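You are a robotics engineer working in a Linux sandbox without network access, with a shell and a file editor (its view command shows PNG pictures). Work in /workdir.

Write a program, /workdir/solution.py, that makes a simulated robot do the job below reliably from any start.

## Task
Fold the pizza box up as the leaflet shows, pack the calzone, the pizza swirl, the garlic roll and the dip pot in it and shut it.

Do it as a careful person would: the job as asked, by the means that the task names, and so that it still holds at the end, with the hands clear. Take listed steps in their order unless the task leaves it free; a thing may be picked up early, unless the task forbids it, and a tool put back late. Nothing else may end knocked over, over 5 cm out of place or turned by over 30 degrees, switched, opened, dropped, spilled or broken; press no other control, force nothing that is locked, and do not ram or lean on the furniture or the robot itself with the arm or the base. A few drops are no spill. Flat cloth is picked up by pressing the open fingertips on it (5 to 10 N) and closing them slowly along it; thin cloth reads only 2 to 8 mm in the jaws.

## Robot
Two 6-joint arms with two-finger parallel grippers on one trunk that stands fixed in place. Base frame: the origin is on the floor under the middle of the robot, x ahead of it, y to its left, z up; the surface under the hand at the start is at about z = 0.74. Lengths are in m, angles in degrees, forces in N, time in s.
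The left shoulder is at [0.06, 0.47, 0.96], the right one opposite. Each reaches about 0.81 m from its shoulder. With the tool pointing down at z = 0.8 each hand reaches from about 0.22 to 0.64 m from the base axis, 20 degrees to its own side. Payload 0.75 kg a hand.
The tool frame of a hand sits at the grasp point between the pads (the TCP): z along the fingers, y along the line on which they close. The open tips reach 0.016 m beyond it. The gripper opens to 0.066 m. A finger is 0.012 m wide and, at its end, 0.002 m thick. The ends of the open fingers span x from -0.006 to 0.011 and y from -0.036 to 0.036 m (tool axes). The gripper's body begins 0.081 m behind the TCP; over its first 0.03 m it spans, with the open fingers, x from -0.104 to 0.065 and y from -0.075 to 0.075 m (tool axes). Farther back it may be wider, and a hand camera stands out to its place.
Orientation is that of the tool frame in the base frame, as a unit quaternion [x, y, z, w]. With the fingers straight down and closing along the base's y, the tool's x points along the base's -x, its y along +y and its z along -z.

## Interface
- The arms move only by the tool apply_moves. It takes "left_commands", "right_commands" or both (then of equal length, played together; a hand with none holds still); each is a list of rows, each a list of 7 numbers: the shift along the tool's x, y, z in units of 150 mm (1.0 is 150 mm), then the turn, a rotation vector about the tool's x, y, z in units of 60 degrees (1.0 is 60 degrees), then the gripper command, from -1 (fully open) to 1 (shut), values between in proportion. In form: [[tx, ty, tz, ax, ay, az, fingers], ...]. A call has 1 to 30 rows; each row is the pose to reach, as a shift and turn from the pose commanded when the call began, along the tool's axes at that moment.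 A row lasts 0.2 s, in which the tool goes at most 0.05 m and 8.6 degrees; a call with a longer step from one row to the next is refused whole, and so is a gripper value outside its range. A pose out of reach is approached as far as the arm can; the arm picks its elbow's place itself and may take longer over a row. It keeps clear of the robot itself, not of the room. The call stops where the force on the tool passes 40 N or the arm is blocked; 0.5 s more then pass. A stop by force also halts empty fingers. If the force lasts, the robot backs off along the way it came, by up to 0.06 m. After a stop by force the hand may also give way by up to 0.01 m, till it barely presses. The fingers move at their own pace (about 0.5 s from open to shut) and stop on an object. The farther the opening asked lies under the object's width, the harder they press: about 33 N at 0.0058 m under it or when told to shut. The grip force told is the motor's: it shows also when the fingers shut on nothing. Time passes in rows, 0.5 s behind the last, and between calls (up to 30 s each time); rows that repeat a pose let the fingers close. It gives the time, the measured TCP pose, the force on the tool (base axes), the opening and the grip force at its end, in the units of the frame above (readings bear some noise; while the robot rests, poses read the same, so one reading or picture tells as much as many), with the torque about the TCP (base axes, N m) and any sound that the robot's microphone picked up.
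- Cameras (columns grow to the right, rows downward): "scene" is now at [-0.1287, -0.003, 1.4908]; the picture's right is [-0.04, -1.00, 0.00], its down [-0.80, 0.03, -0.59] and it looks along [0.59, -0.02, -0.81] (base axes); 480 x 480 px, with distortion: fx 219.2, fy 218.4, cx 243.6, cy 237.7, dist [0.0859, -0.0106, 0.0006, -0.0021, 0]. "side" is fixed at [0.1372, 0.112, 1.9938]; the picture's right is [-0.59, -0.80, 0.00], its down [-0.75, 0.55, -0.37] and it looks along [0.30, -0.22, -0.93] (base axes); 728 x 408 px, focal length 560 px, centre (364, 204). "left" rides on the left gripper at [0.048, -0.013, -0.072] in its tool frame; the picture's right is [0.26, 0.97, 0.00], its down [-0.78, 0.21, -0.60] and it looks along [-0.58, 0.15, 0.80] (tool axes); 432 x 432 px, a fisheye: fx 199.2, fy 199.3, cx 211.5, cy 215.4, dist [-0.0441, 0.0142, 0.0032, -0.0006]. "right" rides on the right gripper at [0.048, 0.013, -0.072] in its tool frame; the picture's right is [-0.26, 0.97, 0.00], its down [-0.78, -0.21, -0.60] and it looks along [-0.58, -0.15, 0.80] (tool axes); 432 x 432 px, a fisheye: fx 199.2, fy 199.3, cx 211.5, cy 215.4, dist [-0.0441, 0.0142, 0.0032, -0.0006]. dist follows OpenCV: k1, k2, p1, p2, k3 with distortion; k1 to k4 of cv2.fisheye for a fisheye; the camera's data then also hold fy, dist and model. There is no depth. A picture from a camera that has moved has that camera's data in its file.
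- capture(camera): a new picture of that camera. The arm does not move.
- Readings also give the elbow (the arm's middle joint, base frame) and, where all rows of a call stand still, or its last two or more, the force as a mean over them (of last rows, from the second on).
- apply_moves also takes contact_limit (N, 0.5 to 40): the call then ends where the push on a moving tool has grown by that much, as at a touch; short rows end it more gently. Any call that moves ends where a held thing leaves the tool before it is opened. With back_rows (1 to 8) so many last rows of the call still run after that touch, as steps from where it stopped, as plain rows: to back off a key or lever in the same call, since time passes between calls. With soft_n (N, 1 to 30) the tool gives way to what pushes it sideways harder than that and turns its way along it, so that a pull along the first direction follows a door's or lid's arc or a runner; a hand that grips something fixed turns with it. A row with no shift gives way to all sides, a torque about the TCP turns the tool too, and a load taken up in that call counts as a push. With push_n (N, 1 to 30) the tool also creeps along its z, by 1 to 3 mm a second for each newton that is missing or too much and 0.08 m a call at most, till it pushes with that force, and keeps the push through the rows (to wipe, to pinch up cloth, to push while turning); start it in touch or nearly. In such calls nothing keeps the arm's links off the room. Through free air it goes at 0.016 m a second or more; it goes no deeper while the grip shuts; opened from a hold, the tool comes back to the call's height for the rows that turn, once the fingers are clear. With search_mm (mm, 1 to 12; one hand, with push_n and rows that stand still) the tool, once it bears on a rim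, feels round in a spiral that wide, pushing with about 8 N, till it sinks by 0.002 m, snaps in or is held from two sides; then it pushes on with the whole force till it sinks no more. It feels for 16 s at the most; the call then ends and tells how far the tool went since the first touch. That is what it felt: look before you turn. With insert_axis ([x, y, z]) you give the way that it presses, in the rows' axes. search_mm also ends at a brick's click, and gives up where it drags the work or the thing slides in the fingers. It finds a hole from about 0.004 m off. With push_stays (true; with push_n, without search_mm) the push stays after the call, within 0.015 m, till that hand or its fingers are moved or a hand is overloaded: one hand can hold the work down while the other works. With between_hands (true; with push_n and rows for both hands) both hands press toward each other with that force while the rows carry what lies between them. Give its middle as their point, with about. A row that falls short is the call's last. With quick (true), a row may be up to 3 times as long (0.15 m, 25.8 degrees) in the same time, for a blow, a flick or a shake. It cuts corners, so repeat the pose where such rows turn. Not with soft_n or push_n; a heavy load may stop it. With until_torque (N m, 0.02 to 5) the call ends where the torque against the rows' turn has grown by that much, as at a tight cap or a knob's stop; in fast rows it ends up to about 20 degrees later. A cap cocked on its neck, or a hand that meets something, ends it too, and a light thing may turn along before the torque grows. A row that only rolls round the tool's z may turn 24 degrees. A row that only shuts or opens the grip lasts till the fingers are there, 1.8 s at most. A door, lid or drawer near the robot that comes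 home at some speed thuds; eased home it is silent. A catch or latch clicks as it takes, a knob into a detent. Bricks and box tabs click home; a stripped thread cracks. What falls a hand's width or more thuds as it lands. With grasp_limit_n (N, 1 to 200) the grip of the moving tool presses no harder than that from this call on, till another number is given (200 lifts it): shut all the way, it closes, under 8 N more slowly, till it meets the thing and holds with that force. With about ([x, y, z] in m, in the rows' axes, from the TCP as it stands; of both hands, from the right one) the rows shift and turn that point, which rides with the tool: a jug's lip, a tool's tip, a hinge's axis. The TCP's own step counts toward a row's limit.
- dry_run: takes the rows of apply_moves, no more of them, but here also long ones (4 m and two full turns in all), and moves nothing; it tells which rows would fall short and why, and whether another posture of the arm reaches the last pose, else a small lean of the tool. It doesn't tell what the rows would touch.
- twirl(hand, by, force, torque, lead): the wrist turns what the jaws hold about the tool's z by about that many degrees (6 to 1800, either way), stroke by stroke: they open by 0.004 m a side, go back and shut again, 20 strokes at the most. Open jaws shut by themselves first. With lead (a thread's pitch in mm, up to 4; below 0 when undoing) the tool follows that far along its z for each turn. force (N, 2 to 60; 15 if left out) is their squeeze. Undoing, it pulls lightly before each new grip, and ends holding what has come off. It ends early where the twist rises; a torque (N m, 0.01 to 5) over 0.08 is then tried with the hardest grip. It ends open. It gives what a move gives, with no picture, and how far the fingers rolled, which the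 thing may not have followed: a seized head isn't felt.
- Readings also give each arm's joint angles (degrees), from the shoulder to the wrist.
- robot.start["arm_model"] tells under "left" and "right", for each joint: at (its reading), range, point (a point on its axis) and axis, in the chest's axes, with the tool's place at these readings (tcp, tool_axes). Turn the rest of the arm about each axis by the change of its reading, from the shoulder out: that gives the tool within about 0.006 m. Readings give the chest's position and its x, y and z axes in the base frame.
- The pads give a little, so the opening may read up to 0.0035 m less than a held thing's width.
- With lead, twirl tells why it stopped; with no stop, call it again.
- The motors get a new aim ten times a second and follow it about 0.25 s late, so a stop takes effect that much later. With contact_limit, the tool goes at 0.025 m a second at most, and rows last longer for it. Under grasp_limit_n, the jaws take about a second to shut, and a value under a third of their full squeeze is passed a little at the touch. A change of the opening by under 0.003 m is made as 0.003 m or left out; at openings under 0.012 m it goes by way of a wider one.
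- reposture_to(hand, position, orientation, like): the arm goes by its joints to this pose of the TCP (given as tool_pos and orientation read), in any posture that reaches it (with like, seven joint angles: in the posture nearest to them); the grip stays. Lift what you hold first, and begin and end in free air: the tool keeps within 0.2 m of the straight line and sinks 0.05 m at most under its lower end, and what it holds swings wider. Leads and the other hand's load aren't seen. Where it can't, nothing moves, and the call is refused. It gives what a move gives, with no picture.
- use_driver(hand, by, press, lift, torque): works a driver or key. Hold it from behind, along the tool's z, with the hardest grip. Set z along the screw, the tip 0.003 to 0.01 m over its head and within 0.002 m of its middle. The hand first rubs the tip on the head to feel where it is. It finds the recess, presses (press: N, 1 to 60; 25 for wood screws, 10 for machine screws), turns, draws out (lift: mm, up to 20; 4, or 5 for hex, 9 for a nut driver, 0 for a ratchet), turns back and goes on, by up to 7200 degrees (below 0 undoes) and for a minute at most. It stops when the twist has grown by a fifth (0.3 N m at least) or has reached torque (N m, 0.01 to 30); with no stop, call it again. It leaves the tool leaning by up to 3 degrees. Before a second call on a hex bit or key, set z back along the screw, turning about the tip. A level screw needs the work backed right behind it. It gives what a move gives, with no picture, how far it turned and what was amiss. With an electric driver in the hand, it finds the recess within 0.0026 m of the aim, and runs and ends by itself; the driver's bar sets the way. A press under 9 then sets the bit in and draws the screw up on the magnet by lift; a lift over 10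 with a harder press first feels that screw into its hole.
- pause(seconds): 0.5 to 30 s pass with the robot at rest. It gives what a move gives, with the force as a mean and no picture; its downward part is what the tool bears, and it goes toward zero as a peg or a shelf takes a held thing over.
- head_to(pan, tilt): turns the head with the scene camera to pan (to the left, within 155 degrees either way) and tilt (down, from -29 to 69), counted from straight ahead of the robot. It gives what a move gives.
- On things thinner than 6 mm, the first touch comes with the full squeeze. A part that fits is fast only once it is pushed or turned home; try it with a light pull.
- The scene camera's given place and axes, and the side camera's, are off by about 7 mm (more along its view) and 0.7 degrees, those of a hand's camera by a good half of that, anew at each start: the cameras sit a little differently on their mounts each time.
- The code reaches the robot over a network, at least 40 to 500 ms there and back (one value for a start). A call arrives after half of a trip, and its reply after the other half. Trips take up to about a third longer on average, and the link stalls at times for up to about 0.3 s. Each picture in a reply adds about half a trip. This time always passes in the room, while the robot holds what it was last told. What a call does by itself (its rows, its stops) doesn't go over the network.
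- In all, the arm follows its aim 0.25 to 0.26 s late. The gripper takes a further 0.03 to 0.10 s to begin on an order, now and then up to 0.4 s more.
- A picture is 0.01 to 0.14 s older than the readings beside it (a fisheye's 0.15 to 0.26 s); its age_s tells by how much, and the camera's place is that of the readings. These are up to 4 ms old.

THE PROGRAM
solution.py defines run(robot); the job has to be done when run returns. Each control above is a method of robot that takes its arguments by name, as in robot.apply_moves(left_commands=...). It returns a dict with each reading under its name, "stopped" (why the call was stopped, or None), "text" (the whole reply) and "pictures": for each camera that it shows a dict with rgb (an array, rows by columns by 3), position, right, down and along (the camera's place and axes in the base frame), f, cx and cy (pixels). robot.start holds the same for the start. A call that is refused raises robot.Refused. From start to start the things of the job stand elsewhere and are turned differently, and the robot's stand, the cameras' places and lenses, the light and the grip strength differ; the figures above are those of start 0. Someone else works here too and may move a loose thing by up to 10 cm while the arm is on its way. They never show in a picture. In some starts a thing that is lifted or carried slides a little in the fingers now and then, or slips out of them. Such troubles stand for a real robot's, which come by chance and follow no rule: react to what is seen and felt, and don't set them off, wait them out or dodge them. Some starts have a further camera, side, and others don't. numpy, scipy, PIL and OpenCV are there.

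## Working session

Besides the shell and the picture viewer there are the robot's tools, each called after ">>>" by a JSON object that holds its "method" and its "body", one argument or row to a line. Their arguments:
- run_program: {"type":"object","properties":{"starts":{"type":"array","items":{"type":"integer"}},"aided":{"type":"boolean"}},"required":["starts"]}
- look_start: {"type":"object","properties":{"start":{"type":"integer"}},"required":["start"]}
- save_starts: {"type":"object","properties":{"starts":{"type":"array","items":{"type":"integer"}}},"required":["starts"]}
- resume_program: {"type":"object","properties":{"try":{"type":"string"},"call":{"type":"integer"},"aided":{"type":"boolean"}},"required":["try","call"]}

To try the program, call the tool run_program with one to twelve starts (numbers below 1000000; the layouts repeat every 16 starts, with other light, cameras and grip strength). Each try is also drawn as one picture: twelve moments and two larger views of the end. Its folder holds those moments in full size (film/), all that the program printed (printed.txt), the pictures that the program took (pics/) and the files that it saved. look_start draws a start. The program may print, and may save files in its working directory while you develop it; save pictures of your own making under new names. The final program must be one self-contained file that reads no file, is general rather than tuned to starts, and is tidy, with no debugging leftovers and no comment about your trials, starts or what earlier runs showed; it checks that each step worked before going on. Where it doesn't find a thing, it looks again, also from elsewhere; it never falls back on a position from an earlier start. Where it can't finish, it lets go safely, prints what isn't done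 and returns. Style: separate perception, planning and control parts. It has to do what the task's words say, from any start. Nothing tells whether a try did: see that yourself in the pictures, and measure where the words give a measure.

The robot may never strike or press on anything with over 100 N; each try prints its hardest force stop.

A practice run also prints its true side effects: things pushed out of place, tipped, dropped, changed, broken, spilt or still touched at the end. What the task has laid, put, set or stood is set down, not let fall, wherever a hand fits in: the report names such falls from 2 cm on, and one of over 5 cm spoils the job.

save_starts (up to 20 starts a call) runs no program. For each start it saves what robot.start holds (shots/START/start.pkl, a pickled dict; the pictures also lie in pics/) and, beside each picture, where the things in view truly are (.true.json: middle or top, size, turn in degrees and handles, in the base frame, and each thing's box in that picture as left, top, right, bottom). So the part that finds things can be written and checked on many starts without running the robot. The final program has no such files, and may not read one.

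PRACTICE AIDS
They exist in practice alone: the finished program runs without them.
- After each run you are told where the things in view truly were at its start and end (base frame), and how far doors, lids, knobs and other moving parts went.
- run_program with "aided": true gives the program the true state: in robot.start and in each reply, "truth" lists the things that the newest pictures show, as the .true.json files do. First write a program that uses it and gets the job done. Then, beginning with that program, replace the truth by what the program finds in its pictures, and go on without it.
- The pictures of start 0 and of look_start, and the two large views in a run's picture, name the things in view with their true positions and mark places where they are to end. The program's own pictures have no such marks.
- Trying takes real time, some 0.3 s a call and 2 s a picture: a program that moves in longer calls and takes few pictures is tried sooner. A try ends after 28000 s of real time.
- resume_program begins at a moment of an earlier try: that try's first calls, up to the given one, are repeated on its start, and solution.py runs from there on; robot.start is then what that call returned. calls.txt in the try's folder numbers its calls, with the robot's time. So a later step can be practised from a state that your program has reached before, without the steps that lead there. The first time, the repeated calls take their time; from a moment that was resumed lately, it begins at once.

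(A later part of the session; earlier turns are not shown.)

```bash
cd /workdir; cat src/control.py
```

```text
from plans import *

# ---------------------------------------------------------------------------
# Control: the arms
# ---------------------------------------------------------------------------

JOINT_STIFFNESS = np.array([58, 345, 295, 13, 48, 36.0])
JOINT_FRICTION = np.array([0.25, 0.15, 0.37, 0.3, 0.22, 0.3])


class Arm:
    """One arm, in true coordinates.

    `zero` holds the calibrated errors of the joint readings. Commands lead the wanted joint angles
    by the friction lag of each joint and by the give that the wanted wrench causes.
    """

    def __init__(self, robot, name):
        self.robot, self.name, self.reply = robot, name, robot.start
        chest = Frame(np.array(robot.start["chest axes"]).T, 1000 * np.array(robot.start["chest position"]))
        self.kin = Kinematics(robot.start["arm_model"][name], Frame(p=chest.p))
        self.shoulder = self.kin.points[1]
        self.zero, self.mount = np.zeros(6), Frame()
        self.seat = self.reading.inverse() @ stated_frame(robot.start["pictures"][name])
        self.sag = np.array([0, -0.35, 0, 0, 0, 0])
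        self.engaged, self.adrift, self.clicks = False, False, 0
        self.restart(self.width)

    def restart(self, width, commanded=None):
        """Go on from the measured pose, which after a stop is also the commanded one."""
        self.commanded = commanded or self.reading
        self.wanted = self.joints
        self.lead = np.zeros(6)
        self.aim = Aim(self.frame, width)

    def calibrate(self, zero, mount):
        self.zero, self.mount = zero, mount
        self.aim = replace(self.aim, frame=self.kin.forward(self.wanted + zero))

    def call(self, control, **arguments):
        self.reply = getattr(self.robot, control)(**arguments)
        self.clicks += str(self.reply.get("heard")).count("click")

    def sensed(self, key):
        return self.reply[f"{self.name}_{key}"]

    @property
    def reading(self):
        return Frame(Rotation.from_quat(self.sensed("orientation")).as_matrix(),
                     1000 * np.array(self.sensed("tool_pos")))

    @property
    def joints(self):
        return self.kin.inverse(self.reading, np.array(self.sensed("joint angles"))[Kinematics.JOINTS])[0]

    @property
    def frame(self):
        return self.kin.forward(self.joints + self.zero)

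    @property
    def width(self):
        return 1000 * self.sensed("grip_width")

    @property
    def force(self):
        return np.array(self.reply.get(f"{self.name}_mean force", self.sensed("ft_force")))

    def contact_force(self):
        """The force on the tool after a move, less what the friction of shoulder and elbow adds to the reading."""
        falling, rising = self.lag
        shoulder, elbow = ((2 * self.lead - falling - rising) / (rising - falling))[1:3].clip(-1, 1)
        return self.force - 6 * shoulder * Z - 6.5 * elbow * unit((self.aim.frame.p - self.shoulder) * [1, 1, 0])

    @property
    def load(self):
        """For each joint, its load relative to the usual one; only the shoulder's varies much."""
        tool, points, _ = self.kin.chain(self.wanted)
        levers = np.hypot(*(np.array([points[2], points[4], tool.p]) - self.shoulder)[:, :2].T)
        return np.array([1, levers @ [0.75, 0.85, 0.4] / 610, 1, 1, 1, 1])

    @property
    def lag(self):
        """How far each joint stays behind its command when falling and when rising."""
        load = self.load
        return self.sag * load + np.outer([-1, 1], JOINT_FRICTION + [0, 0.48 * load[1], 0, 0, 0, 0])

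    def tip(self, side=0):
        return self.frame(fingertip(side, self.width))

    def solve(self, path, q=None):
        """The aims and joint readings along a path, closer where a joint turns fast; None if the arm cannot follow."""
        q = (self.wanted if q is None else q) + self.zero
        aims, angles, ahead = [replace(self.aim, frame=self.kin.forward(q))], [], path[::-1]
        while ahead:
            following, reached = self.kin.inverse(ahead[-1].frame, q)
            if reached and np.abs(following - q).max() < 20:
                q = following
                aims.append(ahead.pop())
                angles.append(q - self.zero)
                continue
            between = aims[-1].way_to(ahead[-1], 0.5, 0.15)
            if len(between) < 2:
                return None
            ahead.append(between[len(between) // 2 - 1])
        return aims[1:], angles

    def posture(self, frame):
        """The joint readings for a tool frame with the elbow up and the wrist bent down, or None."""
        away = frame(-WRIST * Z) - self.shoulder
        upper, forearm = np.degrees(link_slopes(away))
        q = np.array([atan2(away[1], away[0]) * self.kin.axes[0][2], 78.8 - upper, 11.2 + upper - forearm, 0, 0, 0])
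        pitch = np.cross(self.kin.forward(q).R[:, 2], frame.R[:, 2])
        for joint, column, wanted in ((3, 1, pitch), (4, 2, frame.R[:, 2]), (5, 1, frame.R[:, 1])):
            tool, _, axes = self.kin.chain(q)
            q[joint] = atan2(np.cross(tool.R[:, column], wanted) @ axes[joint], tool.R[:, column] @ wanted)
        q, reached = self.kin.inverse(frame, q)
        return q - self.zero if reached else None

    def flight(self, aim, start):
        """The aims and joint readings on a way joint by joint, no lower or farther ahead than its ends; None if out of reach."""
        goal, first = self.posture(aim.frame), self.kin.forward(start + self.zero)
        if goal is None:
            return None
        shares = np.linspace(0, 1, 2 + int(max(np.abs(goal - start).max() / 7, norm(aim.frame.p - first.p) / 40)))[1:]
        angles = [start + (goal - start) * s for s in shares]
        for i, q in enumerate(angles):
            frame = self.kin.forward(q + self.zero)
            shift = (X * min(0, max(aim.frame.p[0], first.p[0]) + 20 - frame.p[0])
                     + Z * max(0, min(aim.frame.p[2], first.p[2]) - frame.p[2]))
            if norm(shift) > 5:
                angles[i] = self.kin.inverse(frame.shifted(shift), q + self.zero)[0] - self.zero
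        return [Aim(self.kin.forward(q + self.zero), aim.width) for q in angles], angles

    def fly(self, aim):
        flight = self.flight(aim, self.wanted)
        if flight is None:
            raise Failure(f"the {self.name} arm cannot reach {np.round(aim.frame.p)}")
        self.play(*flight, 0)

    def move(self, *aims, step=25, swing=6, hold=1, **options):
        """Go through the aims on straight lines."""
        path = []
        for aim in aims:
            path += (path[-1] if path else self.aim).way_to(aim, step, swing)
        way = self.solve(path)
        if way is None:
            raise Failure(f"the {self.name} arm cannot reach {np.round(aims[-1].frame.p)}")
        self.play(*way, hold, **options)

    def reach(self, *aims, **options):
        """Move to a point in free air and get there exactly."""
        self.move(*aims, **options)
        self.learn()
        self.settle()

    def grip(self, width, rows=4, **options):
        self.move(replace(self.aim, width=width), hold=rows, **options)

    def wait(self, seconds):
        self.call("pause", seconds=seconds)

    def play(self, path, angles, hold, **options):
        rows, self.travel = [], np.zeros(6)
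        for aim, q in zip(path, angles):
            change, self.wanted = q - self.wanted, q
            self.travel = np.where(change * self.travel < 0, 0, self.travel) + change
            lag = np.where(change < 0, *self.lag)
            self.lead = self.lead + np.clip(np.abs(change) / 0.15, 0, 1) * (lag - self.lead)
            rows.append(self.row(aim))
        self.aim = path[-1]
        self.send(rows + rows[-1:] * hold, **options)

    def row(self, aim):
        give = np.degrees(self.kin.jacobian(self.wanted + self.zero)[1].T @ aim.wrench / JOINT_STIFFNESS)
        return Aim(self.kin.forward(self.wanted + self.lead + give), aim.width)

    def send(self, rows, **options):
        """Play commands. A stop for a thing that left the fingers is passed over: holds are checked by the opening."""
        stops = 0
        while rows:
            steps = []
            for row in rows:
                steps += (steps[-1] if steps else Aim(self.commanded, row.width)).way_to(row, 48, 8.3)
            batch, rows, back = steps[:30], steps[30:], self.commanded.inverse()
            commands = [[*(back @ row.frame).p / 150, *turn_vector((back @ row.frame).R) / 60,
                         float(np.clip(1 - 2 * row.width / OPEN, -1, 1))] for row in batch]
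            self.call("apply_moves", **{f"{self.name}_commands": commands}, **options)
            self.commanded, stop = batch[-1].frame, self.reply["stopped"] or ""
            slip = re.search(r"row (\d+).*held thing left", stop)
            short = re.search(r"as far as the arm can: row (\d+)", self.reply["text"])
            if slip and stops < 4:
                self.commanded, rows, stops = self.reading, batch[min(int(slip[1]), len(batch)) - 1:] + rows, stops + 1
            elif stop:
                self.restart(batch[-1].width)
                raise Failure(f"the {self.name} arm {stop}")
            elif short:
                self.commanded, self.adrift = batch[min(int(short[1]), len(batch)) - 1].frame, True
                if norm(self.commanded.p - (batch + rows)[-1].frame.p) > 8:
                    self.restart(batch[-1].width, self.commanded)
                    raise Failure(f"the {self.name} arm fell short")
                return

    def realign(self):
        """After a row that fell short, make the robot's commanded pose the one that is kept here."""
        if self.adrift:
            with suppress(self.robot.Refused):
                self.call("reposture_to", hand=self.name, position=list(self.commanded.p / 1000),
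                          orientation=list(Rotation.from_matrix(self.commanded.R).as_quat()), like=list(self.sensed("joint angles")))
                self.adrift = False

    def learn(self):
        """Learn the joints' sag from a move through free air."""
        surprise = self.lead + self.wanted - self.joints - np.where(self.travel < 0, *self.lag)
        self.sag += 0.4 * surprise / self.load * ((np.abs(self.travel) > 0.3) & (np.abs(surprise) < 2))
        self.travel = np.zeros(6)

    def settle(self, tries=2, tolerance=0.8):
        """Nudge the joints that fell short."""
        for _ in range(tries):
            frame = self.frame
            if norm(frame.p - self.aim.frame.p) < tolerance and norm(turn_vector(frame.R @ self.aim.frame.R.T)) < 0.4:
                break
            short = self.wanted - self.joints
            lead = self.lead + short
            lead = np.where(short > 0, np.maximum(lead, self.lag[1]), np.minimum(lead, self.lag[0]))
            self.lead = self.lead + np.clip(np.abs(short) / 0.15, 0, 1) * (lead - self.lead)
            self.send([self.row(self.aim)] * 2)

    def rest(self):
        """Take the lead out of the command, so that the arm does not creep on while it stands."""
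        self.lead = self.lag.mean(0)
        self.send([self.row(self.aim)])

    def shoot(self):
        """A picture from the hand's camera, taken at rest."""
        self.wait(0.5)
        picture = self.robot.capture(camera=self.name)["pictures"][self.name]
        return Shot(picture, self.kin, self.kin.inverse(stated_frame(picture) @ self.seat.inverse(), self.joints)[0], self.seat)

    def view(self):
        shot = self.shoot()
        return View(shot.picture, shot.frame(self.zero, self.mount))
```

```bash
cd /workdir; cat src/job.py
```

```text
from control import *

# ---------------------------------------------------------------------------
# Control: moving about, looking, and shifting the box
# ---------------------------------------------------------------------------


class Workplace:
    """The two arms, what is known of the room and the box, and the moves that every step needs."""

    def __init__(self, robot):
        self.robot = robot
        self.arms = self.left, self.right = Arm(robot, "left"), Arm(robot, "right")
        self.box = self.room = self.planner = self.eye = None
        self.food = {}

    def parking(self, arm):
        return Aim.tip_at(np.array([330, 490 * np.sign(arm.shoulder[1]), TABLE + 280]), DOWN, OPEN)

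    def scene(self):
        picture = self.robot.capture(camera="scene")["pictures"]["scene"]
        return View(picture, self.eye or stated_frame(picture))

    def discover(self):
        """Find the blank and the room with the scene camera."""
        for pan, tilt in ((-12, 54), (0, 48), (-25, 58)):
            self.robot.head_to(pan=pan, tilt=tilt)
            self.eye = None
            view = self.scene()
            self.box = find_blank(view)
            count, share = support(self.box, [view])
            if count > 150 and share > 0.6:
                self.room = survey(view, self.box)
                self.planner = Planner(self.room, [arm.shoulder for arm in self.arms])
                return view
        raise Failure("the flat box is not in sight")

    def prepare(self):
        """Survey the table, and calibrate the arms and the cameras on the flat blank."""
        for arm in self.arms:
            self.park(arm)
        for _ in range(3):
            self.discover()
            shots = []
            for arm in self.arms:
                shots.append([])
                for aim in calibration_poses(arm, self.box, self.room):
                    self.travel(arm, aim)
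                    arm.learn()
                    shots[-1].append(arm.shoot())
                self.park(arm)
            view = self.scene()
            if norm(find_blank(view).place - self.box.place) > 4:
                continue
            fits, blank, agreeing = calibrate(shots, self.box)
            if agreeing >= 0.7:
                for arm, fit in zip(self.arms, fits):
                    arm.calibrate(*fit)
                view.frame = blank.frame @ self.box.frame.inverse() @ view.frame
                resect(view, blank, [10] * 3 + [0.7] * 3)
                self.box, self.eye = blank, view.frame
                self.room = self.planner.room = survey(view, blank)
                return
        raise Failure("the cameras' pictures of the blank do not agree")

    def travel(self, arm, aim):
        """Fly to an aim, by way of higher points where the direct way is not clear."""
        def raised(end, height):
            return end.shifted(Z * max(0, TABLE + height - end.frame.p[2])).opened(aim.width)

        needed, best = min(25, self.planner.headroom([arm.aim, aim], self.box).min() - 5), (-np.inf, None)
        routes = [[]] + [[raised(arm.aim, height), raised(aim, height)] for height in (140, 210, 290)]
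        for route in routes + [[route[0], self.parking(arm).opened(aim.width), route[1]] for route in routes[1:]]:
            path, angles = [], [arm.wanted]
            for point in route + [aim]:
                leg = arm.flight(point, angles[-1])
                if leg is None:
                    break
                path, angles = path + leg[0], angles + leg[1]
            else:
                best = max(best, (self.planner.headroom(path, self.box).min(), (path, angles[1:])), key=lambda way: way[0])
                if best[0] >= needed:
                    break
        if best[0] < min(needed, 0):
            raise Failure(f"the {arm.name} arm has no clear way to {np.round(aim.frame.p)}")
        arm.play(*best[1], 0)
        arm.realign()

    def park(self, arm):
        if self.planner is None:
            arm.fly(self.parking(arm))
        elif norm(arm.aim.frame.p - self.parking(arm).frame.p) > 30:
            self.travel(arm, self.parking(arm))

    def withdraw(self, arm):
        """Let go of whatever the hand holds or presses, and back out along the fingers."""
        arm.engaged = False
        if norm(arm.aim.frame.p - self.parking(arm).frame.p) < 30:
            return
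        arm.restart(arm.aim.width, arm.commanded)
        with suppress(Failure):
            arm.move(arm.aim.opened(min(OPEN, arm.width + 16) if arm.width > 1 else 0), hold=3)
        for way in ([arm.aim.backed(30), arm.aim.backed(60).shifted(Z * 30)], [arm.aim.shifted(Z * 70)]):
            with suppress(Failure):
                return arm.move(*way)

    def clear(self):
        """Both hands off the work and out of the scene camera's way."""
        for arm in self.arms:
            self.withdraw(arm)
        for arm in self.arms:
            with suppress(Failure):
                self.park(arm)

    def look(self, views):
        """Update the box from pictures; where it is not in them, find it from the head and fail."""
        found = track(self.box, views) or track(self.box, views, wide=True)
        if found is None:
            self.clear()
            self.box = self.box.at((track(self.box, [self.scene()], wide=True) or self.box).place)
            raise Failure("the box is not where it was")
        self.box = found

    def make_way(self, arm):
        for other in self.arms:
            if other is not arm and not other.engaged:
                self.park(other)

    def inspect(self, name):
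        """See from above how far a crease is folded, if that is not known."""
        if name in self.box.unsure:
            self.make_way(self.right)
            views = []
            for aim in overviews(self.right, self.box, name):
                self.travel(self.right, aim)
                views.append(self.right.view())
            self.look(views)

    def approach(self, arm, kind, name=None, work=None, hover=lambda plan: plan.hover()):
        """Get the box to a place that suits a manoeuvre and the hand over it; the manoeuvre, from a fresh look."""
        work = [(kind, name)] if work is None else work
        for enough in (12, 6, 0, -10, -15):
            self.station(work)
            self.make_way(arm)
            self.travel(arm, hover(self.planner.manoeuvre(kind, name, self.box)))
            arm.learn()
            before = self.box
            self.look([arm.view()])
            if norm((self.box.place - before.place) * [1, 1, 3]) < 45 and self.better_place(work, enough) is None:
                return self.planner.manoeuvre(kind, name, self.box)
        raise Failure("the box does not stay where it is needed")

    def handle(self, goal):
        """The raised side by which the box is best taken to a place, or None."""
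        ends = np.array([self.box.place, goal.place])
        margins = {name: self.planner.margins(Straddle, name, self.box, ends).min(1).max()
                   for name in SIDES if self.box.angles[name] > 65}
        return max(margins, key=margins.get) if max(margins.values(), default=-np.inf) > -10 else None

    def better_place(self, work, enough=12, held=False):
        """The box at a place that suits the work clearly better than its own, unless that leaves enough margin.

        Only a box that can be held by a side is turned.
        """
        margin = self.planner.rate(work, self.box, self.box.place[None])[0] if work else np.inf
        if margin < enough:
            goal, best = self.planner.best_place(work, self.box)
            if not held and self.handle(goal) is None:
                goal, best = self.planner.best_place(work, self.box, may_turn=False)
            if best > margin + (3 if held else 7) and norm((goal.place - self.box.place) * [1, 1, 3]) > 10:
                return goal
        return None

    def station(self, work):
        """Move the box if the work cannot well be done where it is."""
        goal = self.better_place(work)
        if goal is None:
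            return
        self.unhold()
        side = self.handle(goal)
        if side:
            self.carry(self.approach(self.right, Straddle, side, work=[]), goal)
            self.right.move(self.right.aim.shifted(-Z * 3))
            self.unpinch()
        else:
            self.slide(self.approach(self.right, Slide, work=[]), goal)

    def carry(self, grip, goal):
        """Take the box by a side and draw it to a place."""
        self.pinch(grip, 20, 0)
        self.right.reach(self.right.aim.shifted(Z * 3), type(grip)(goal, grip.option, grip.name).gripping(90, 20).shifted(Z * 3))
        self.box = goal

    def slide(self, plan, goal):
        """Drag the box to a place, going on by as much as the hand stays behind."""
        arm, press = self.right, -Z * 21
        arm.reach(plan.aim().shifted(Z * 8))
        arm.move(plan.aim(), plan.aim().pushing(press), step=3, hold=3)
        hold, place = arm.frame.inverse() @ plan.box.frame, goal.place
        for _ in range(3):
            arm.move(Slide(goal.at(place), 0).aim().pushing(press), step=8, swing=3, hold=2)
            self.box = self.box.at(Box(arm.frame @ hold).place)
            place = place + goal.place - self.box.place
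        there = Slide(self.box, 0).aim()
        arm.move(there.pushing(press), there, there.shifted(Z * 5), there.shifted(Z * 100))

    def pinch(self, grip, depth, lean):
        """Take a raised flap between the right hand's fingers, whose squeeze brings it in line with them."""
        arm, before, angle = self.right, self.box, self.box.angles[grip.name]

        def around(angle, inner=0.0, outer=0.0):
            width = CARD + depth * sin(abs(90 + lean - angle)) + inner + outer
            aim = grip.on_flap(angle, grip.length - depth, lean, width, -1)
            return aim.shifted(-inner * grip.outer * aim.frame.R[:, 1])

        wide, shut = around(angle, 10, 10 + 0.4 * max(0, 90 - angle)), around(angle).opened(0)
        self.box = before.loosened({grip.name: (1, 106)})
        arm.reach(wide.backed(depth + 15))
        arm.reach(wide, step=12)
        arm.move(around(angle, 5, 5), shut, shut, shut, around(90 + lean).opened(0), step=5, hold=2, grasp_limit_n=200)
        if arm.sensed("finger_force") < 15:
            arm.grip(14, 3)
            arm.grip(0, 5)
        self.check_pinch()
        self.box, arm.engaged = before, True

    def check_pinch(self):
        if not 0.8 < self.right.width < 7:
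            raise Failure("the right hand does not hold the card")

    def unpinch(self):
        self.right.move(self.right.aim.opened(24), hold=4)
        self.right.move(self.right.aim.backed(60))
        self.right.engaged = False

    def hold(self, aim, press):
        """Keep the box in place with the left hand's shut fingers."""
        self.travel(self.left, aim.shifted(Z * 80))
        self.left.reach(aim.shifted(Z * 8))
        self.left.move(aim, aim.pushing(-Z * press), step=3, hold=2)
        self.left.engaged = True

    def unhold(self):
        if self.left.engaged:
            self.left.move(self.left.aim.shifted(Z * 3), self.left.aim.shifted(Z * 80))
            self.left.engaged = False


# ---------------------------------------------------------------------------
# Control: the steps of the job
# ---------------------------------------------------------------------------

FRONT = {"front wall": (0, 99), "curl": (0, 96)}
LID = {"back wall": (0, 96), "lid": (0, 96), "flap": (20, 120)}
LID_AJAR = {"back wall": (24, 96), "lid": (2, 98), "flap": (53, 98)}


class Job(Workplace):
    """Each step looks at what is there, does what is still missing and looks again."""

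    def span(self, plan, angle):
        """Set the inner fingertip down firmly and close the outer one on the flap's edge; the pivot's place and the press.

        A flat flap is first nudged up, as far as its crease's friction keeps it, for a deeper hold.
        """
        arm, reach, flat = self.right, plan.reach(angle), isinstance(plan, Prise)
        inside = min(20, OPEN - 3.5 - reach)
        width, floor = min(reach + inside + 5, OPEN), reach - 8 if angle < 24 else 14
        level, share = (-atan2(CARD, width), 0.3) if flat else (-1.5, 0)
        arm.reach(plan.standing(inside, level, width, 12 + plan.length * sin(angle)))
        arm.reach(plan.standing(inside, level, width, 6), step=10)
        arm.move(plan.standing(inside, level, width), plan.standing(inside, level, width, -1, -Z * 22, share), step=3, hold=3)
        force = -Z * 22 * np.clip(27 / max(arm.force[2], 1), 0.9, 1.6)
        if flat:
            arm.move(replace(plan.standing(inside, level, width, -1, force, share), width=floor), hold=5, grasp_limit_n=9)
            arm.move(replace(plan.standing(inside, level + 2, arm.width, -1, force), width=floor), swing=1)
            arm.move(replace(arm.aim, width=width), hold=3)
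            arm.move(plan.standing(inside, level, width, -1, force, share), hold=2)
            force += Z * min(0, arm.contact_force()[2] - 21)
        arm.move(replace(plan.standing(inside, level, width, -1, force, share), width=floor), hold=5, grasp_limit_n=min(plan.GRIP, 11))
        return min(inside, -plan.crease.inverse()(arm.tip(-plan.outer))[0]), force

    def lever(self, plan):
        """With the inner fingertip as the pivot, draw the flap's edge up on the outer one.

        The grip eases off as the hand leans, so that the pivot does not slide. An upright hand gives way to any twist.
        """
        arm, angle = self.right, self.box.angles[plan.name]
        self.box = self.box.loosened({plan.name: (0, min(angle + 54, 100))})
        inside, force = self.span(plan, angle)
        width, floor, push, twist = arm.width, arm.aim.width, plan.crease.R[:, 0] * plan.PUSH, 0.0
        force -= push / 2
        with suppress(Failure):
            for lean in plan.LEANS:
                grip = min(plan.GRIP, float(np.interp(lean, [-1, 2, 5, 13, 18, 24, 30], [11, 16, 19, 19, 14, 8, 7])))
                stance = plan.standing(inside, lean, width, -1, force).twisting(twist)
                arm.move(replace(stance, width=floor), swing=2, hold=0, grasp_limit_n=grip)
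                excess = arm.contact_force() - push - Z * np.interp(lean, [11, 30], [plan.PRESS, 16])
                force += np.clip([0.4 * excess[0], 0.4 * excess[1], max(excess[2], norm(arm.force) - 33)], -8, 8)
                twist += 0.7 * (arm.sensed("torque") @ arm.frame.R[:, 2]) * (plan.option == 0)
                inside, width = inside - (width - arm.width) / 2, arm.width
                if width < floor + 1 or arm.sensed("finger_force") < 2 or abs(arm.wanted[4]) < plan.BEND + 2:
                    break
            else:
                arm.wait(3)
        clear, width = min(inside + 4, OPEN - 3 - plan.length), min(OPEN, max(width + 12, 40))
        with suppress(Failure):
            arm.move(plan.standing(inside, lean, arm.width, 0.5), plan.standing(clear, lean, width, 2), hold=2)
< truncated lines 309-369 >
...ifted(Z * 24))
            arm.reach(plan.aim(start, 24, roll), step=12)
            arm.move(*[plan.aim(start + twist * s, 24 - 16 * s, roll - twist * s) for s in (0.25, 0.5, 0.75, 1)],
                     plan.aim(start + twist, 0, flip), hold=4, grasp_limit_n=200)
            self.check_pinch()
            arm.move(*[plan.aim(a, 0, flip, 2) for a in np.linspace(start + twist, plan.goal, 28)[1:]], swing=8)
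            arm.wait(4)
            self.check_pinch()
            arm.move(*[plan.aim(a, 0, flip) for a in np.linspace(plan.goal, 84, 12)[1:]], swing=8)
            self.box = self.box.folded(**{name: 84})
            self.unpinch()
        raise Failure(f"the {name} does not stay turned in")

    def ear_hover(self, plan, roll):
        return plan.aim(self.box.angles[plan.name], 24, roll).shifted(Z * 85)

    def ear_roll(self, plan):
        """The way round, and the twist at the start, with which the wrist can follow an ear all the way."""
        arm, start = self.right, self.box.angles[plan.name]
        for roll in (0, 180, 15, 195, 30, 210):
            q = arm.posture(plan.aim(start, 0, roll).frame)
            way = [plan.aim(a, 0, roll - roll % 180) for a in np.arange(start + roll % 180, plan.goal + 5, 10)]
            if q is not None and abs(q[5]) < 172 and arm.solve(way, q):
                return roll
        raise Failure(f"the wrist cannot follow the {plan.name}")

    def front_closed(self):
        return self.box.angles["front wall"] > 80 and self.box.angle("curl") > 80

    def scoop(self, plan, held):
        """Crease the front wall, so that it stays off the table."""
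        left, right = self.arms
        right.move(held.shifted(Z * plan.LIFT), step=12)
        self.check_pinch()
        before, under, onward = plan.way()
        left.reach(before.shifted(Z * 70), before, step=20)
        left.move(under, step=10)
        right.move(held, held.pushing(-Z * 8), step=10, hold=2)
        left.move(onward, step=8)
        self.push_front(plan, 50, 42)
        left.wait(6)
        left.move(plan.behind(65), plan.behind(40), plan.behind(40).backed(80), step=15)

    def push_front(self, plan, start, tilt):
        for wall in np.linspace(start, 90, 4):
            self.left.move(plan.behind(wall, tilt), step=6)
            self.left.settle(1, 2.5)

    def roll_over(self, plan):
        """Roll the inner wall over the ears and squeeze it up to the front wall."""
        arm, angles = self.left, self.box.angles
        keys, wall, curl = plan.KEYS, angles["front wall"], angles["wall top"] + angles["inner wall"]
        if curl > 55:
            self.travel(arm, plan.behind(wall - 10, 48).backed(70))
            arm.reach(plan.behind(wall - 10, 48).backed(20))
            self.push_front(plan, wall - 10, 48)
            keys = [key for key in keys if key[1] >= np.clip(curl - 15, 70, 140)]
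        else:
            before, under = plan.entry()
            arm.reach(before.shifted(Z * 80), before)
            arm.move(under, step=8)
            keys = [key for key in keys if key[0] > min(wall + 3, 74)]
        for key in keys:
            arm.move(plan.aim(*key), step=6, swing=3, grasp_limit_n=200)
            arm.settle(1, 2.5)
        self.squeeze(arm, Seat(self.box, 0))

    def squeeze(self, arm, plan):
        """Close the inner wall up, then draw it down and ease the grip, so that the tabs sink into their slots."""
        self.box = self.box.loosened(FRONT)
        arm.move(plan.around(35), step=5)
        arm.settle(3, 2.5)
        shut = plan.around(9).opened(0)
        arm.move(plan.around(22), shut.pushing(-Z * 4), step=3, hold=8, grasp_limit_n=200)
        for _ in range(4):
            if arm.width > 9.5:
                arm.wait(5)
        arm.move(shut.shifted(-Z * 2).pushing(-Z * 16), hold=15)
        arm.move(shut.shifted(-Z * 2).pushing(-Z * 8), hold=20, grasp_limit_n=8)
        if arm.width < 13:
            self.box = self.box.folded(front_wall=90, wall_top=78, inner_wall=101, **{ear: 90 for ear in EARS[2:]})
        arm.move(shut.opened(30 if self.front_closed() else OPEN), hold=4, grasp_limit_n=200)
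        arm.move(arm.aim.shifted(Z * 100))

    def seat_tabs(self, plan):
        """Press on the rolled wall, harder and harder, until both tabs have clicked; failing that, squeeze it again."""
        arm, seat = self.right, plan.on_top()
        self.travel(arm, seat.shifted(Z * 60))
        arm.reach(seat.shifted(Z * 7))
        for press in (10, 16, 22, 28):
            if not self.tabs_home() and norm(arm.force) < 26 and arm.tip()[2] > TABLE + 42:
                arm.move(seat.pushing(-Z * press), step=4, hold=4)
        arm.move(seat, seat.shifted(Z * 60), step=15)
        if not self.tabs_home():
            self.travel(arm, plan.around(35, 100).shifted(self.box.frame.R[:, 1] * 8))
            arm.reach(plan.around(35, 60).shifted(self.box.frame.R[:, 1] * 8))
            arm.move(plan.around(35, 30).shifted(self.box.frame.R[:, 1] * 8), step=10)
            self.squeeze(arm, plan)

    def tabs_home(self):
        return self.left.clicks + self.right.clicks >= 2

    def fold_front(self):
        """Raise the front wall, roll the inner wall over the ears and press its tabs home."""
        left, right = self.arms
        self.unhold()
        for _ in range(9):
            if self.tabs_home():
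                self.box = self.box.folded(front_wall=90, wall_top=82, inner_wall=97)
                return
            self.inspect("front wall")
            if self.front_closed():
                self.seat_tabs(self.approach(right, Seat))
                continue
            grip = self.approach(right, Handle, "near side")
            kind = Scoop if self.box.angles["front wall"] < 33 else RollOver
            self.carry(grip, self.better_place([(kind, None)], Planner.AMPLE, held=True) or self.box)
            held = Handle(self.box).held()
            right.move(held, held.pushing(-Z * 8), hold=2)
            self.check_pinch()
            plan = self.approach(left, kind, work=[])
            self.box = self.box.loosened(FRONT)
            if kind is Scoop:
                self.scoop(plan, held)
            else:
                self.roll_over(plan)
            self.unpinch()
        raise Failure("the front wall's tabs do not click home")

    def lift_lid(self):
        """Crease the back wall, the lid and the flap, and leave the lid standing open."""
        arm, work = self.right, [(LidLift, None)]
        if "lid" in self.box.unsure:
            self.look([self.scene()])
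        if self.box.raised() < 12:
            self.prise("flap")
        plan = self.approach(self.left, LidLift, work=work, hover=lambda plan: plan.hold().shifted(Z * 120))
        self.hold(plan.hold(), 12)
        plan = self.approach(arm, LidLift, work=[])
        keys = [plan.start()] + plan.KEYS[1:]
        self.pinch(Straddle(self.box, 0, "flap"), plan.DEPTH, keys[0][2] - 90)
        self.box = self.box.loosened(LID)
        for before, key in zip(keys, keys[1:]):
            arm.move(*[plan.aim(*step) for step in np.linspace(before, key, 9)[1:]])
            self.check_pinch()
            if key in plan.DWELL:
                arm.wait(10)
        self.box = self.box.folded(back_wall=42, lid=14, flap=74, **{ear: 90 for ear in EARS[:2]})
        self.box = self.box.loosened({"back wall": (21, 66), "lid": (3, 39), "flap": (56, 98)})
        self.unpinch()
        self.unhold()
        self.park(arm)

    def see_food(self, view, middle, reach):
        """Update where the food lies; the pieces that the view shows."""
        seen = find_foods(view, self.room, middle, reach, self.food)
        self.food |= seen
        return seen

    def seek(self, food):
        """Look for a piece of food from above the board, the box and the table round them."""
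        board, box = self.room.board_frame, self.box.frame
        for point in (board([-60, 0, 0]), board([70, 0, 0]), (board.p + box.p) / 2, box([0, 40, 0]),
                      board([-150, 0, 0]), board([170, 0, 0]), board([0, 90, 0]), board([100, -130, 0])):
            self.travel(self.left, lookout(self.left, point))
            if food in self.see_food(self.left.view(), point, 190):
                return
        raise Failure(f"the {food} is not in sight")

    def in_box(self, food):
        return np.abs(self.box.frame.inverse()(self.food[food].p)[:2]).max() < 80

    def go_over(self, food):
        """Bring the left hand over a piece of food that is seen to stay where it is; the way to take it."""
        for _ in range(6):
            if food not in self.food:
                self.seek(food)
            before = self.food[food]
            self.travel(self.left, self.planner.picking(food, self.food, self.box).hover())
            self.left.learn()
            if food not in self.see_food(self.left.view(), before.p, 130):
                self.seek(food)
            if norm(self.food[food].p - before.p) < 15:
                plan = self.planner.picking(food, self.food, self.box)
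                self.travel(self.left, plan.hover())
                return plan
        raise Failure(f"the {food} does not stay where it is seen")

    def carry_food(self, plan, goal):
        """Take a piece of food to a goal, or else put it back; whether it was in the fingers all the way."""
        arm = self.left
        arm.reach(plan.aim().backed(35))
        arm.reach(plan.aim(), step=12)
        arm.grip(0, 9, grasp_limit_n=4)
        if not self.loaded():
            return self.release()
        try:
            arm.move(plan.aim().shifted(Z * (TABLE + 67 - plan.place.p[2])).opened(0), step=15)
            return self.set_down(goal)
        except Failure:
            self.set_down(plan.aim())
            raise

    def loaded(self):
        return self.left.width > 25

    def set_down(self, goal):
        arm = self.left
        if self.loaded():
            self.travel(arm, goal.shifted(Z * 63).opened(0))
        if self.loaded():
            arm.reach(goal.shifted(Z * 11).opened(0), step=15)
            arm.reach(goal.opened(0), step=6)
        return self.release()

    def release(self):
        """Open the left hand a little and raise it; whether it held anything."""
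        arm, held = self.left, self.loaded()
        arm.grip(min(arm.width + 11, OPEN) if held else 50)
        arm.move(arm.aim.shifted(Z * 25), arm.aim.shifted(Z * 80), step=15)
        return held

    def pack(self, food):
        """Bring a piece of food to its slot; one that lies off its slot in the box is moved if the fingers fit round it."""
        for attempt in range(6):
            slots = self.approach(self.left, Packing, work=[(Packing, None), (Closing, None)])
            self.see_food(self.left.view(), self.box.frame.p, 110)
            if food not in self.food:
                self.seek(food)
            if self.in_box(food) and (attempt > 3 or norm(self.food[food].p - slots.slot(food).p) < 22
                                      or self.planner.picking(food, self.food, self.box).margin < 0):
                return
            plan = self.go_over(food)
            del self.food[food]
            if self.carry_food(plan, slots.aim(food, plan.hold)):
                self.food[food] = slots.slot(food)
        raise Failure(f"the {food} does not get into the box")

    def shut(self):
        for _ in range(4):
            if "lid" not in self.box.unsure:
                self.close_lid()
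            self.clear()
            self.box = self.box.folded(back_wall=88, lid=92, flap=87).loosened(LID_AJAR)
            self.look([self.scene()])
            if self.box.raised() > 173:
                return
        raise Failure("the lid does not stay shut")

    def close_lid(self):
        """Push the lid over, tuck its flap in behind the front wall and press it home."""
        left, right = self.arms
        plan = self.approach(left, Closing)
        wall, lid = self.box.angles["back wall"], self.box.angles["lid"]
        forward = self.box.frame.R[:, 1]
        self.hold(plan.hold(), 12)
        self.box = self.box.loosened(LID_AJAR)
        way = [plan.on_lid(angle, lid) for angle in np.linspace(wall, 90, 9)]
        self.travel(right, way[0].shifted(-forward * 70 + Z * 40))
        right.reach(way[0].shifted(-forward * 40))
        right.move(*way, *[plan.on_lid(90, angle) for angle in np.linspace(lid, 45, 5)[1:]])
        left.move(left.aim.shifted(Z * 4), left.aim.shifted(forward * 60 + Z * 60))
        left.engaged = False
        right.move(*[plan.on_lid(90, angle) for angle in (52, 60, 68)])
        right.rest()
        self.box = self.box.folded(back_wall=90, lid=67, flap=74).loosened({"lid": (55, 79), "flap": (53, 98)})
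        left.reach(plan.corner(69, 74, 8, 62).shifted(forward * 40 + Z * 70))
        self.look([left.view()])
        plan, self.box = Closing(self.box, 0), self.box.loosened(LID_AJAR)
        corner = plan.corner(self.box.angles["lid"] + 2, 74, 8, 62)
        left.reach(corner.shifted(forward * 3 + Z * 15))
        left.reach(corner, step=6)
        left.rest()
        right.move(right.aim.shifted(Z * 10 - forward * 10), plan.backstop(30, 40), plan.backstop(20))
        right.reach(plan.backstop(1), step=10)
        right.rest()
        for key in plan.TUCK:
            left.reach(plan.corner(*key), step=4, swing=3, hold=2)
        left.move(plan.corner(83, 90, 10, 45), plan.corner(84, 90, 8, 62), step=4, swing=3, hold=2)
        left.reach(plan.corner(90, 90, 8, 62), step=6, swing=3, hold=3)
        right.move(plan.backstop(25), plan.backstop(25, 100))
        left.move(left.aim.shifted(Z * 100))

    def steps(self):
        yield "survey the table", self.prepare
        for name in SIDES:
            yield f"fold up the {name}", partial(self.fold_up, name)
        for name in EARS:
            yield f"turn in the {name}", partial(self.turn_ear, name)
        yield "lock the front wall", self.fold_front
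        for name in ("far wing", "near wing"):
            yield f"fold the {name}", partial(self.fold_up, name)
        yield "raise the lid", self.lift_lid
        for food in Packing.SLOTS:
            yield f"pack the {food}", partial(self.pack, food)
        yield "shut the lid", self.shut

    def attempt(self, step, tries=4):
        """Do a step, clearing the hands and starting it again where it fails; the last trouble, or None."""
        for _ in range(tries):
            try:
                return step()
            except (Failure, self.robot.Refused) as error:
                trouble = error
            self.clear()
        return trouble


def run(robot):
    job = Job(robot)
    steps = list(job.steps())
    for number, (_, step) in enumerate(steps):
        trouble = job.attempt(step)
        if trouble:
            print(f"Stopped because {trouble}. Not done: {', '.join(label for label, _ in steps[number:])}.")
            return
    job.clear()
    print("The box is folded, packed and shut.")
```

```bash
cd /workdir; sed -n 305,372p src/job.py; cat src/devjob.py src/harness.py
```

```text
                arm.wait(3)
        clear, width = min(inside + 4, OPEN - 3 - plan.length), min(OPEN, max(width + 12, 40))
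        with suppress(Failure):
            arm.move(plan.standing(inside, lean, arm.width, 0.5), plan.standing(clear, lean, width, 2), hold=2)
        way = [plan.standing(clear, lean, width, 10), plan.standing(clear, lean / 2, width, 22 + plan.length)]
        arm.move(*way if arm.solve(way) else [arm.aim.backed(30 + plan.length)], hold=0)

    def overfold(self, name, seconds):
        arm = self.right
        self.approach(arm, Straddle, name, [])
        goal = self.better_place([(Overfold, name)], Planner.AMPLE, held=True) or self.box
        plan = self.planner.manoeuvre(Overfold, name, goal)
        grip = Overfold(self.box, plan.option, name)
        self.travel(arm, grip.hover())
        end = name.split()[0]
        nearby = {f"{end} front ear": (-60, 15), f"{end} back ear": (-60, 15), f"{end} wing": (0, 21)}
        self.box = self.box.loosened({name: (1, 106)} | (nearby if name.endswith("side") else {}))
        self.pinch(grip, plan.DEPTH, -8)
        arm.move(plan.gripping(85, plan.DEPTH))
        self.box = self.box.at(goal.place)
        self.check_pinch()
        arm.move(*plan.way())
        arm.wait(seconds)
        arm.move(*plan.way()[::-1])
        self.box = self.box.folded(**{name: 88}).loosened({name: (61, 106)})
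        self.unpinch()

    def prise(self, name):
        """Lever a flap up until the fingers can take it."""
        for enough in [52] * 9 + [44] * 5:
            self.inspect(name)
            if self.box.angles[name] >= enough:
                return
            self.lever(self.approach(self.right, Prise if self.box.angles[name] < 12 else Lever, name))
        raise Failure(f"the {name} does not come up")

    def fold_up(self, name):
        """Fold a side or a wing so that it stays upright."""
        for enough in (84, 84, 80, 76):
            self.prise(name)
            if self.box.angles[name] >= enough:
                return
            self.overfold(name, 30 if name.endswith("side") else 20)
        raise Failure(f"the {name} does not stay upright")

    def turn_ear(self, name):
        arm = self.right
        self.inspect(name)
        for enough in (76, 76, 70, 65):
            work = [(Ear, other) for other in (EARS[:3] if name in EARS[:3] else [name])]
            self.station(work)
            anchor = Ear(self.box, 0, name).hold()
            if not self.left.engaged or norm(anchor.frame.p - self.left.aim.frame.p) > 25:
                self.unhold()
                self.hold(self.approach(self.left, Ear, name, work=work, hover=lambda plan: plan.hold().shifted(Z * 90)).hold(), 10)
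            angle = self.box.angles[name]
            self.box = self.box.loosened({name: (-60, 15) if angle < 0 else (angle - 45, min(angle + 30, 111))})
            plan = self.approach(arm, Ear, name, [], lambda plan: self.ear_hover(plan, self.ear_roll(plan)))
            start, roll = self.box.angles[name], self.ear_roll(plan)
            if start >= enough:
                return
            twist, flip = roll % 180, roll - roll % 180
            self.travel(arm, self.ear_hover(plan, roll))
            self.box = self.box.loosened({name: (-60, 111)})
            arm.reach(plan.aim(start, 24, roll).shifted(Z * 24))
            arm.reach(plan.aim(start, 24, roll), step=12)
            arm.move(*[plan.aim(start + twist * s, 24 - 16 * s, roll - twist * s) for s in (0.25, 0.5, 0.75, 1)],
                     plan.aim(start + twist, 0, flip), hold=4, grasp_limit_n=200)
from job import *
from aided import *
import traceback
class Dev(Job):
    def note(self,*a):
        with open('detail.txt','a') as f: print('%d t%.0f'%(self.robot.calls,self.robot.clock),*a,file=f)
    def keep(self,kind,*data):
        with open('data.pkl','ab') as f: pickle.dump((kind,self.robot.calls,*data),f)
    def look(self,views):
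        t=truebox(self.robot); cr=[n for k in self.box.unsure for n in(CURL if k=='curl' else[k])]; before=self.box
        self.keep('look',[(v.picture,v.frame) for v in views],self.box,t)
        super().look(views)
        e=self.box.place-t.place; e[2]=(e[2]+180)%360-180
        bad=norm(e*[1,1,3])>14 or any(abs(self.box.angles[n]-t.angles[n])>14 for n in cr)
        self.note('look',len(views),'at',t.place,'moved',t.place-before.place,'err',e,*['%s %.0f(%+.0f)'%(SHORT[TN.get(n,n)],t.angles[n],self.box.angles[n]-t.angles[n]) for n in cr],'BAD'*bad)
    def see_food(self,view,middle,reach):
        T={n:self.robot.truth[n] for n in FOODS if n in self.robot.truth}
        P={n:Frame(turn(Z*t['yaw']),[1000*t['centre'][0],1000*t['centre'][1],1000*t['foot_top_z'][0]]) for n,t in T.items()}
        self.keep('foods',view.picture,view.frame,middle,reach,self.room,self.box,P,T)
        seen=super().see_food(view,middle,reach)
        self.note('foods',*['%s %s e%.0f'%(n[:3],p.p.round(),norm(p.p-P[n].p) if n in P else -1) for n,p in seen.items()]); return seen
    def carry_food(self,plan,goal):
        r=super().carry_food(plan,goal)
        if not r: print('LOST',self.robot.calls)
        return r
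    def lever(self,plan):
        a=truebox(self.robot); c=self.robot.calls
        try: super().lever(plan)
        finally:
            b=truebox(self.robot); top=max([0]+[t.get('now',0) for cc,n,k,r in self.robot.log if cc>c for t in r.get('truth') or [] if t['name'].endswith(TN[plan.name])])
            self.note('lever from %d %s %.0f>%.0f>%.0f'%(c,SHORT[TN[plan.name]],a.angles[plan.name],top,b.angles[plan.name]),'d %.0f %.0f %.0f'%tuple(b.place-a.place))
    def station(self,work):
        g=self.better_place(work)
        if g is not None: self.note('station',work[0][0].__name__,self.box.place,'->',g.place)
        super().station(work)
def drive(robot,resume=None,until=99,cls=Dev,fresh=False,step=None,tries=3):
    spy=Spy(robot)
    if resume: job,first=restore(spy,'/workdir/runs/'+resume); job.__class__=cls
    else: job,first=cls(spy),0
    if fresh:
        spy.calls=fresh
        for a in job.arms: a.reply=robot.start; a.restart(a.width)
        job.box=truebox(spy)
    job.food=getattr(job,'food',{})
    for a in job.arms: a.adrift=getattr(a,'adrift',False)
    if step is not None: first=step
    try:
        for k,(label,step) in enumerate(job.steps()):
            if k<first: continue
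            if k>=until: break
            for attempt in range(tries):
                try: step(); break
                except Failure as e:
                    where=[f.name for f in traceback.extract_tb(e.__traceback__)][1:4]
                    job.note('FAIL',label,e,where,spy.state()); print('FAIL',label,spy.calls,str(e)[:70],where[-1])
                    job.clear()
                    if attempt==tries-1: return
            job.note(spy.state()); job.note('done',label); checkpoint(spy,(job,k+1),str(k+1))
            if k==0 and not resume: job.keep('room',job.room,job.box,job.eye,job.scene().picture); checkpoint(spy,(job,k+1),str(k+1))
        else: job.clear()
    except Exception: print(traceback.format_exc()[-900:])
    finally:
        spy._w=[]; spy.show('END '+label)
        spy.log=[(c,n,k,{a:b for a,b in r.items() if a not in('pictures','arm_model')}) for c,n,k,r in spy.log]; spy.save()
import pickle, time, os, sys
from geometry import *
np.set_printoptions(precision=1,suppress=True,linewidth=200)
CAL={9:dict(right=([-0.54,-0.44,0.73,1.77,-0.61,-4.25],[-8.59,-4.99,6.49,-0.28,-0.01,-0.03]),left=([-0.53,-0.06,0.13,0.78,0.65,1.22],[5.79,0.39,-4.85,-0.53,-0.04,-0.1])),
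     3:dict(right=([0.63,0.14,0.25,-1.82,-0.63,4.88],[4.2,0.44,-6.61,0.12,-0.7,0.15]),left=([1.49,0.87,-0.95,-3.57,-0.87,-0.87],[3.47,1.76,-4.98,-0.38,0.15,0.3]))}
SHORT={'right side':'nS','left side':'fS','right front ear':'nFE','left front ear':'fFE','right back ear':'nBE','left back ear':'fBE','front wall':'FW','wall top':'WT','inner wall':'IW','back wall':'BW','lid':'LID','right lid wing':'nW','left lid wing':'fW','lid flap':'FL'}
class Spy:
    def __init__(s,robot,calls=0):
        s.r=robot; s.start=robot.start; s.Refused=robot.Refused; s.calls=calls; s.truth={}; s.log=[]; s.t0=time.time(); s.clock=0; s.note('start',{},robot.start)
    def note(s,name,kw,r):
        for t in r.get('truth') or []: s.truth[t['name'].replace('pizza box ','')]=t
        s.clock=r.get('clock',s.clock); s.log.append((s.calls,name,kw,r))
        L=['STOP '+r['stopped'][:110]] if r.get('stopped') else []
        L+=['TEXT '+l[:110] for l in r.get('text','').split('\n') if any(k in l for k in('sound','heard','short','clear of'))]
        for l in L: print(s.calls,l,file=open('detail.txt','a'))
    def __getattr__(s,name):
        if name.startswith('_'): raise AttributeError(name)
        def f(**kw):
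            r=getattr(s.r,name)(**kw); s.calls+=1; s.note(name,kw,r); return r
        return f
    def state(s):
        t=s.truth.get('pizza box')
        if not t: return ''
        return ' '.join('%s=%.0f'%(SHORT.get(n,n),t['now']) for n,t in s.truth.items() if 'now' in t and abs(t['now'])>0.9)+' box %d %d %d yaw %d tilt %d'%(*[round(1000*v) for v in t['centre']],(t['yaw']+360)%360-180,t['tilt'])
    def show(s,tag,a=None):
        x=''
        if a: f=a.frame; x='%s e%s r%s F%s w%.1f/%.0f'%(a.name[0],f.p-a.aim.frame.p,turn_vector(f.R@a.aim.frame.R.T),np.round(a.force).astype(int),a.width,a.sensed('finger_force'))
        st=s.state(); w=st.split(' box ')[0].split(); new=[k for k in w if k not in getattr(s,'_w',[])]; s._w=w
        print('%d t%.0f %s'%(s.calls,s.clock,tag),x,'|',' '.join(new),'box',st.split(' box ')[-1])
    def save(s):
        pickle.dump(s.log,open('log.pkl','wb')); print('wall',round(time.time()-s.t0))
class P(pickle.Pickler):
    def persistent_id(s,o): return 'robot' if isinstance(o,Spy) else None
class U(pickle.Unpickler):
    def persistent_load(s,i): return s.spy
def checkpoint(spy,job,name):
    P(open(f'ck_{name}.pkl','wb')).dump((spy.calls,spy.truth,job))
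def restore(spy,path):
    u=U(open(path,'rb')); u.spy=spy; spy.calls,truth,job=u.load(); spy.truth={**truth,**spy.truth}; return job
```

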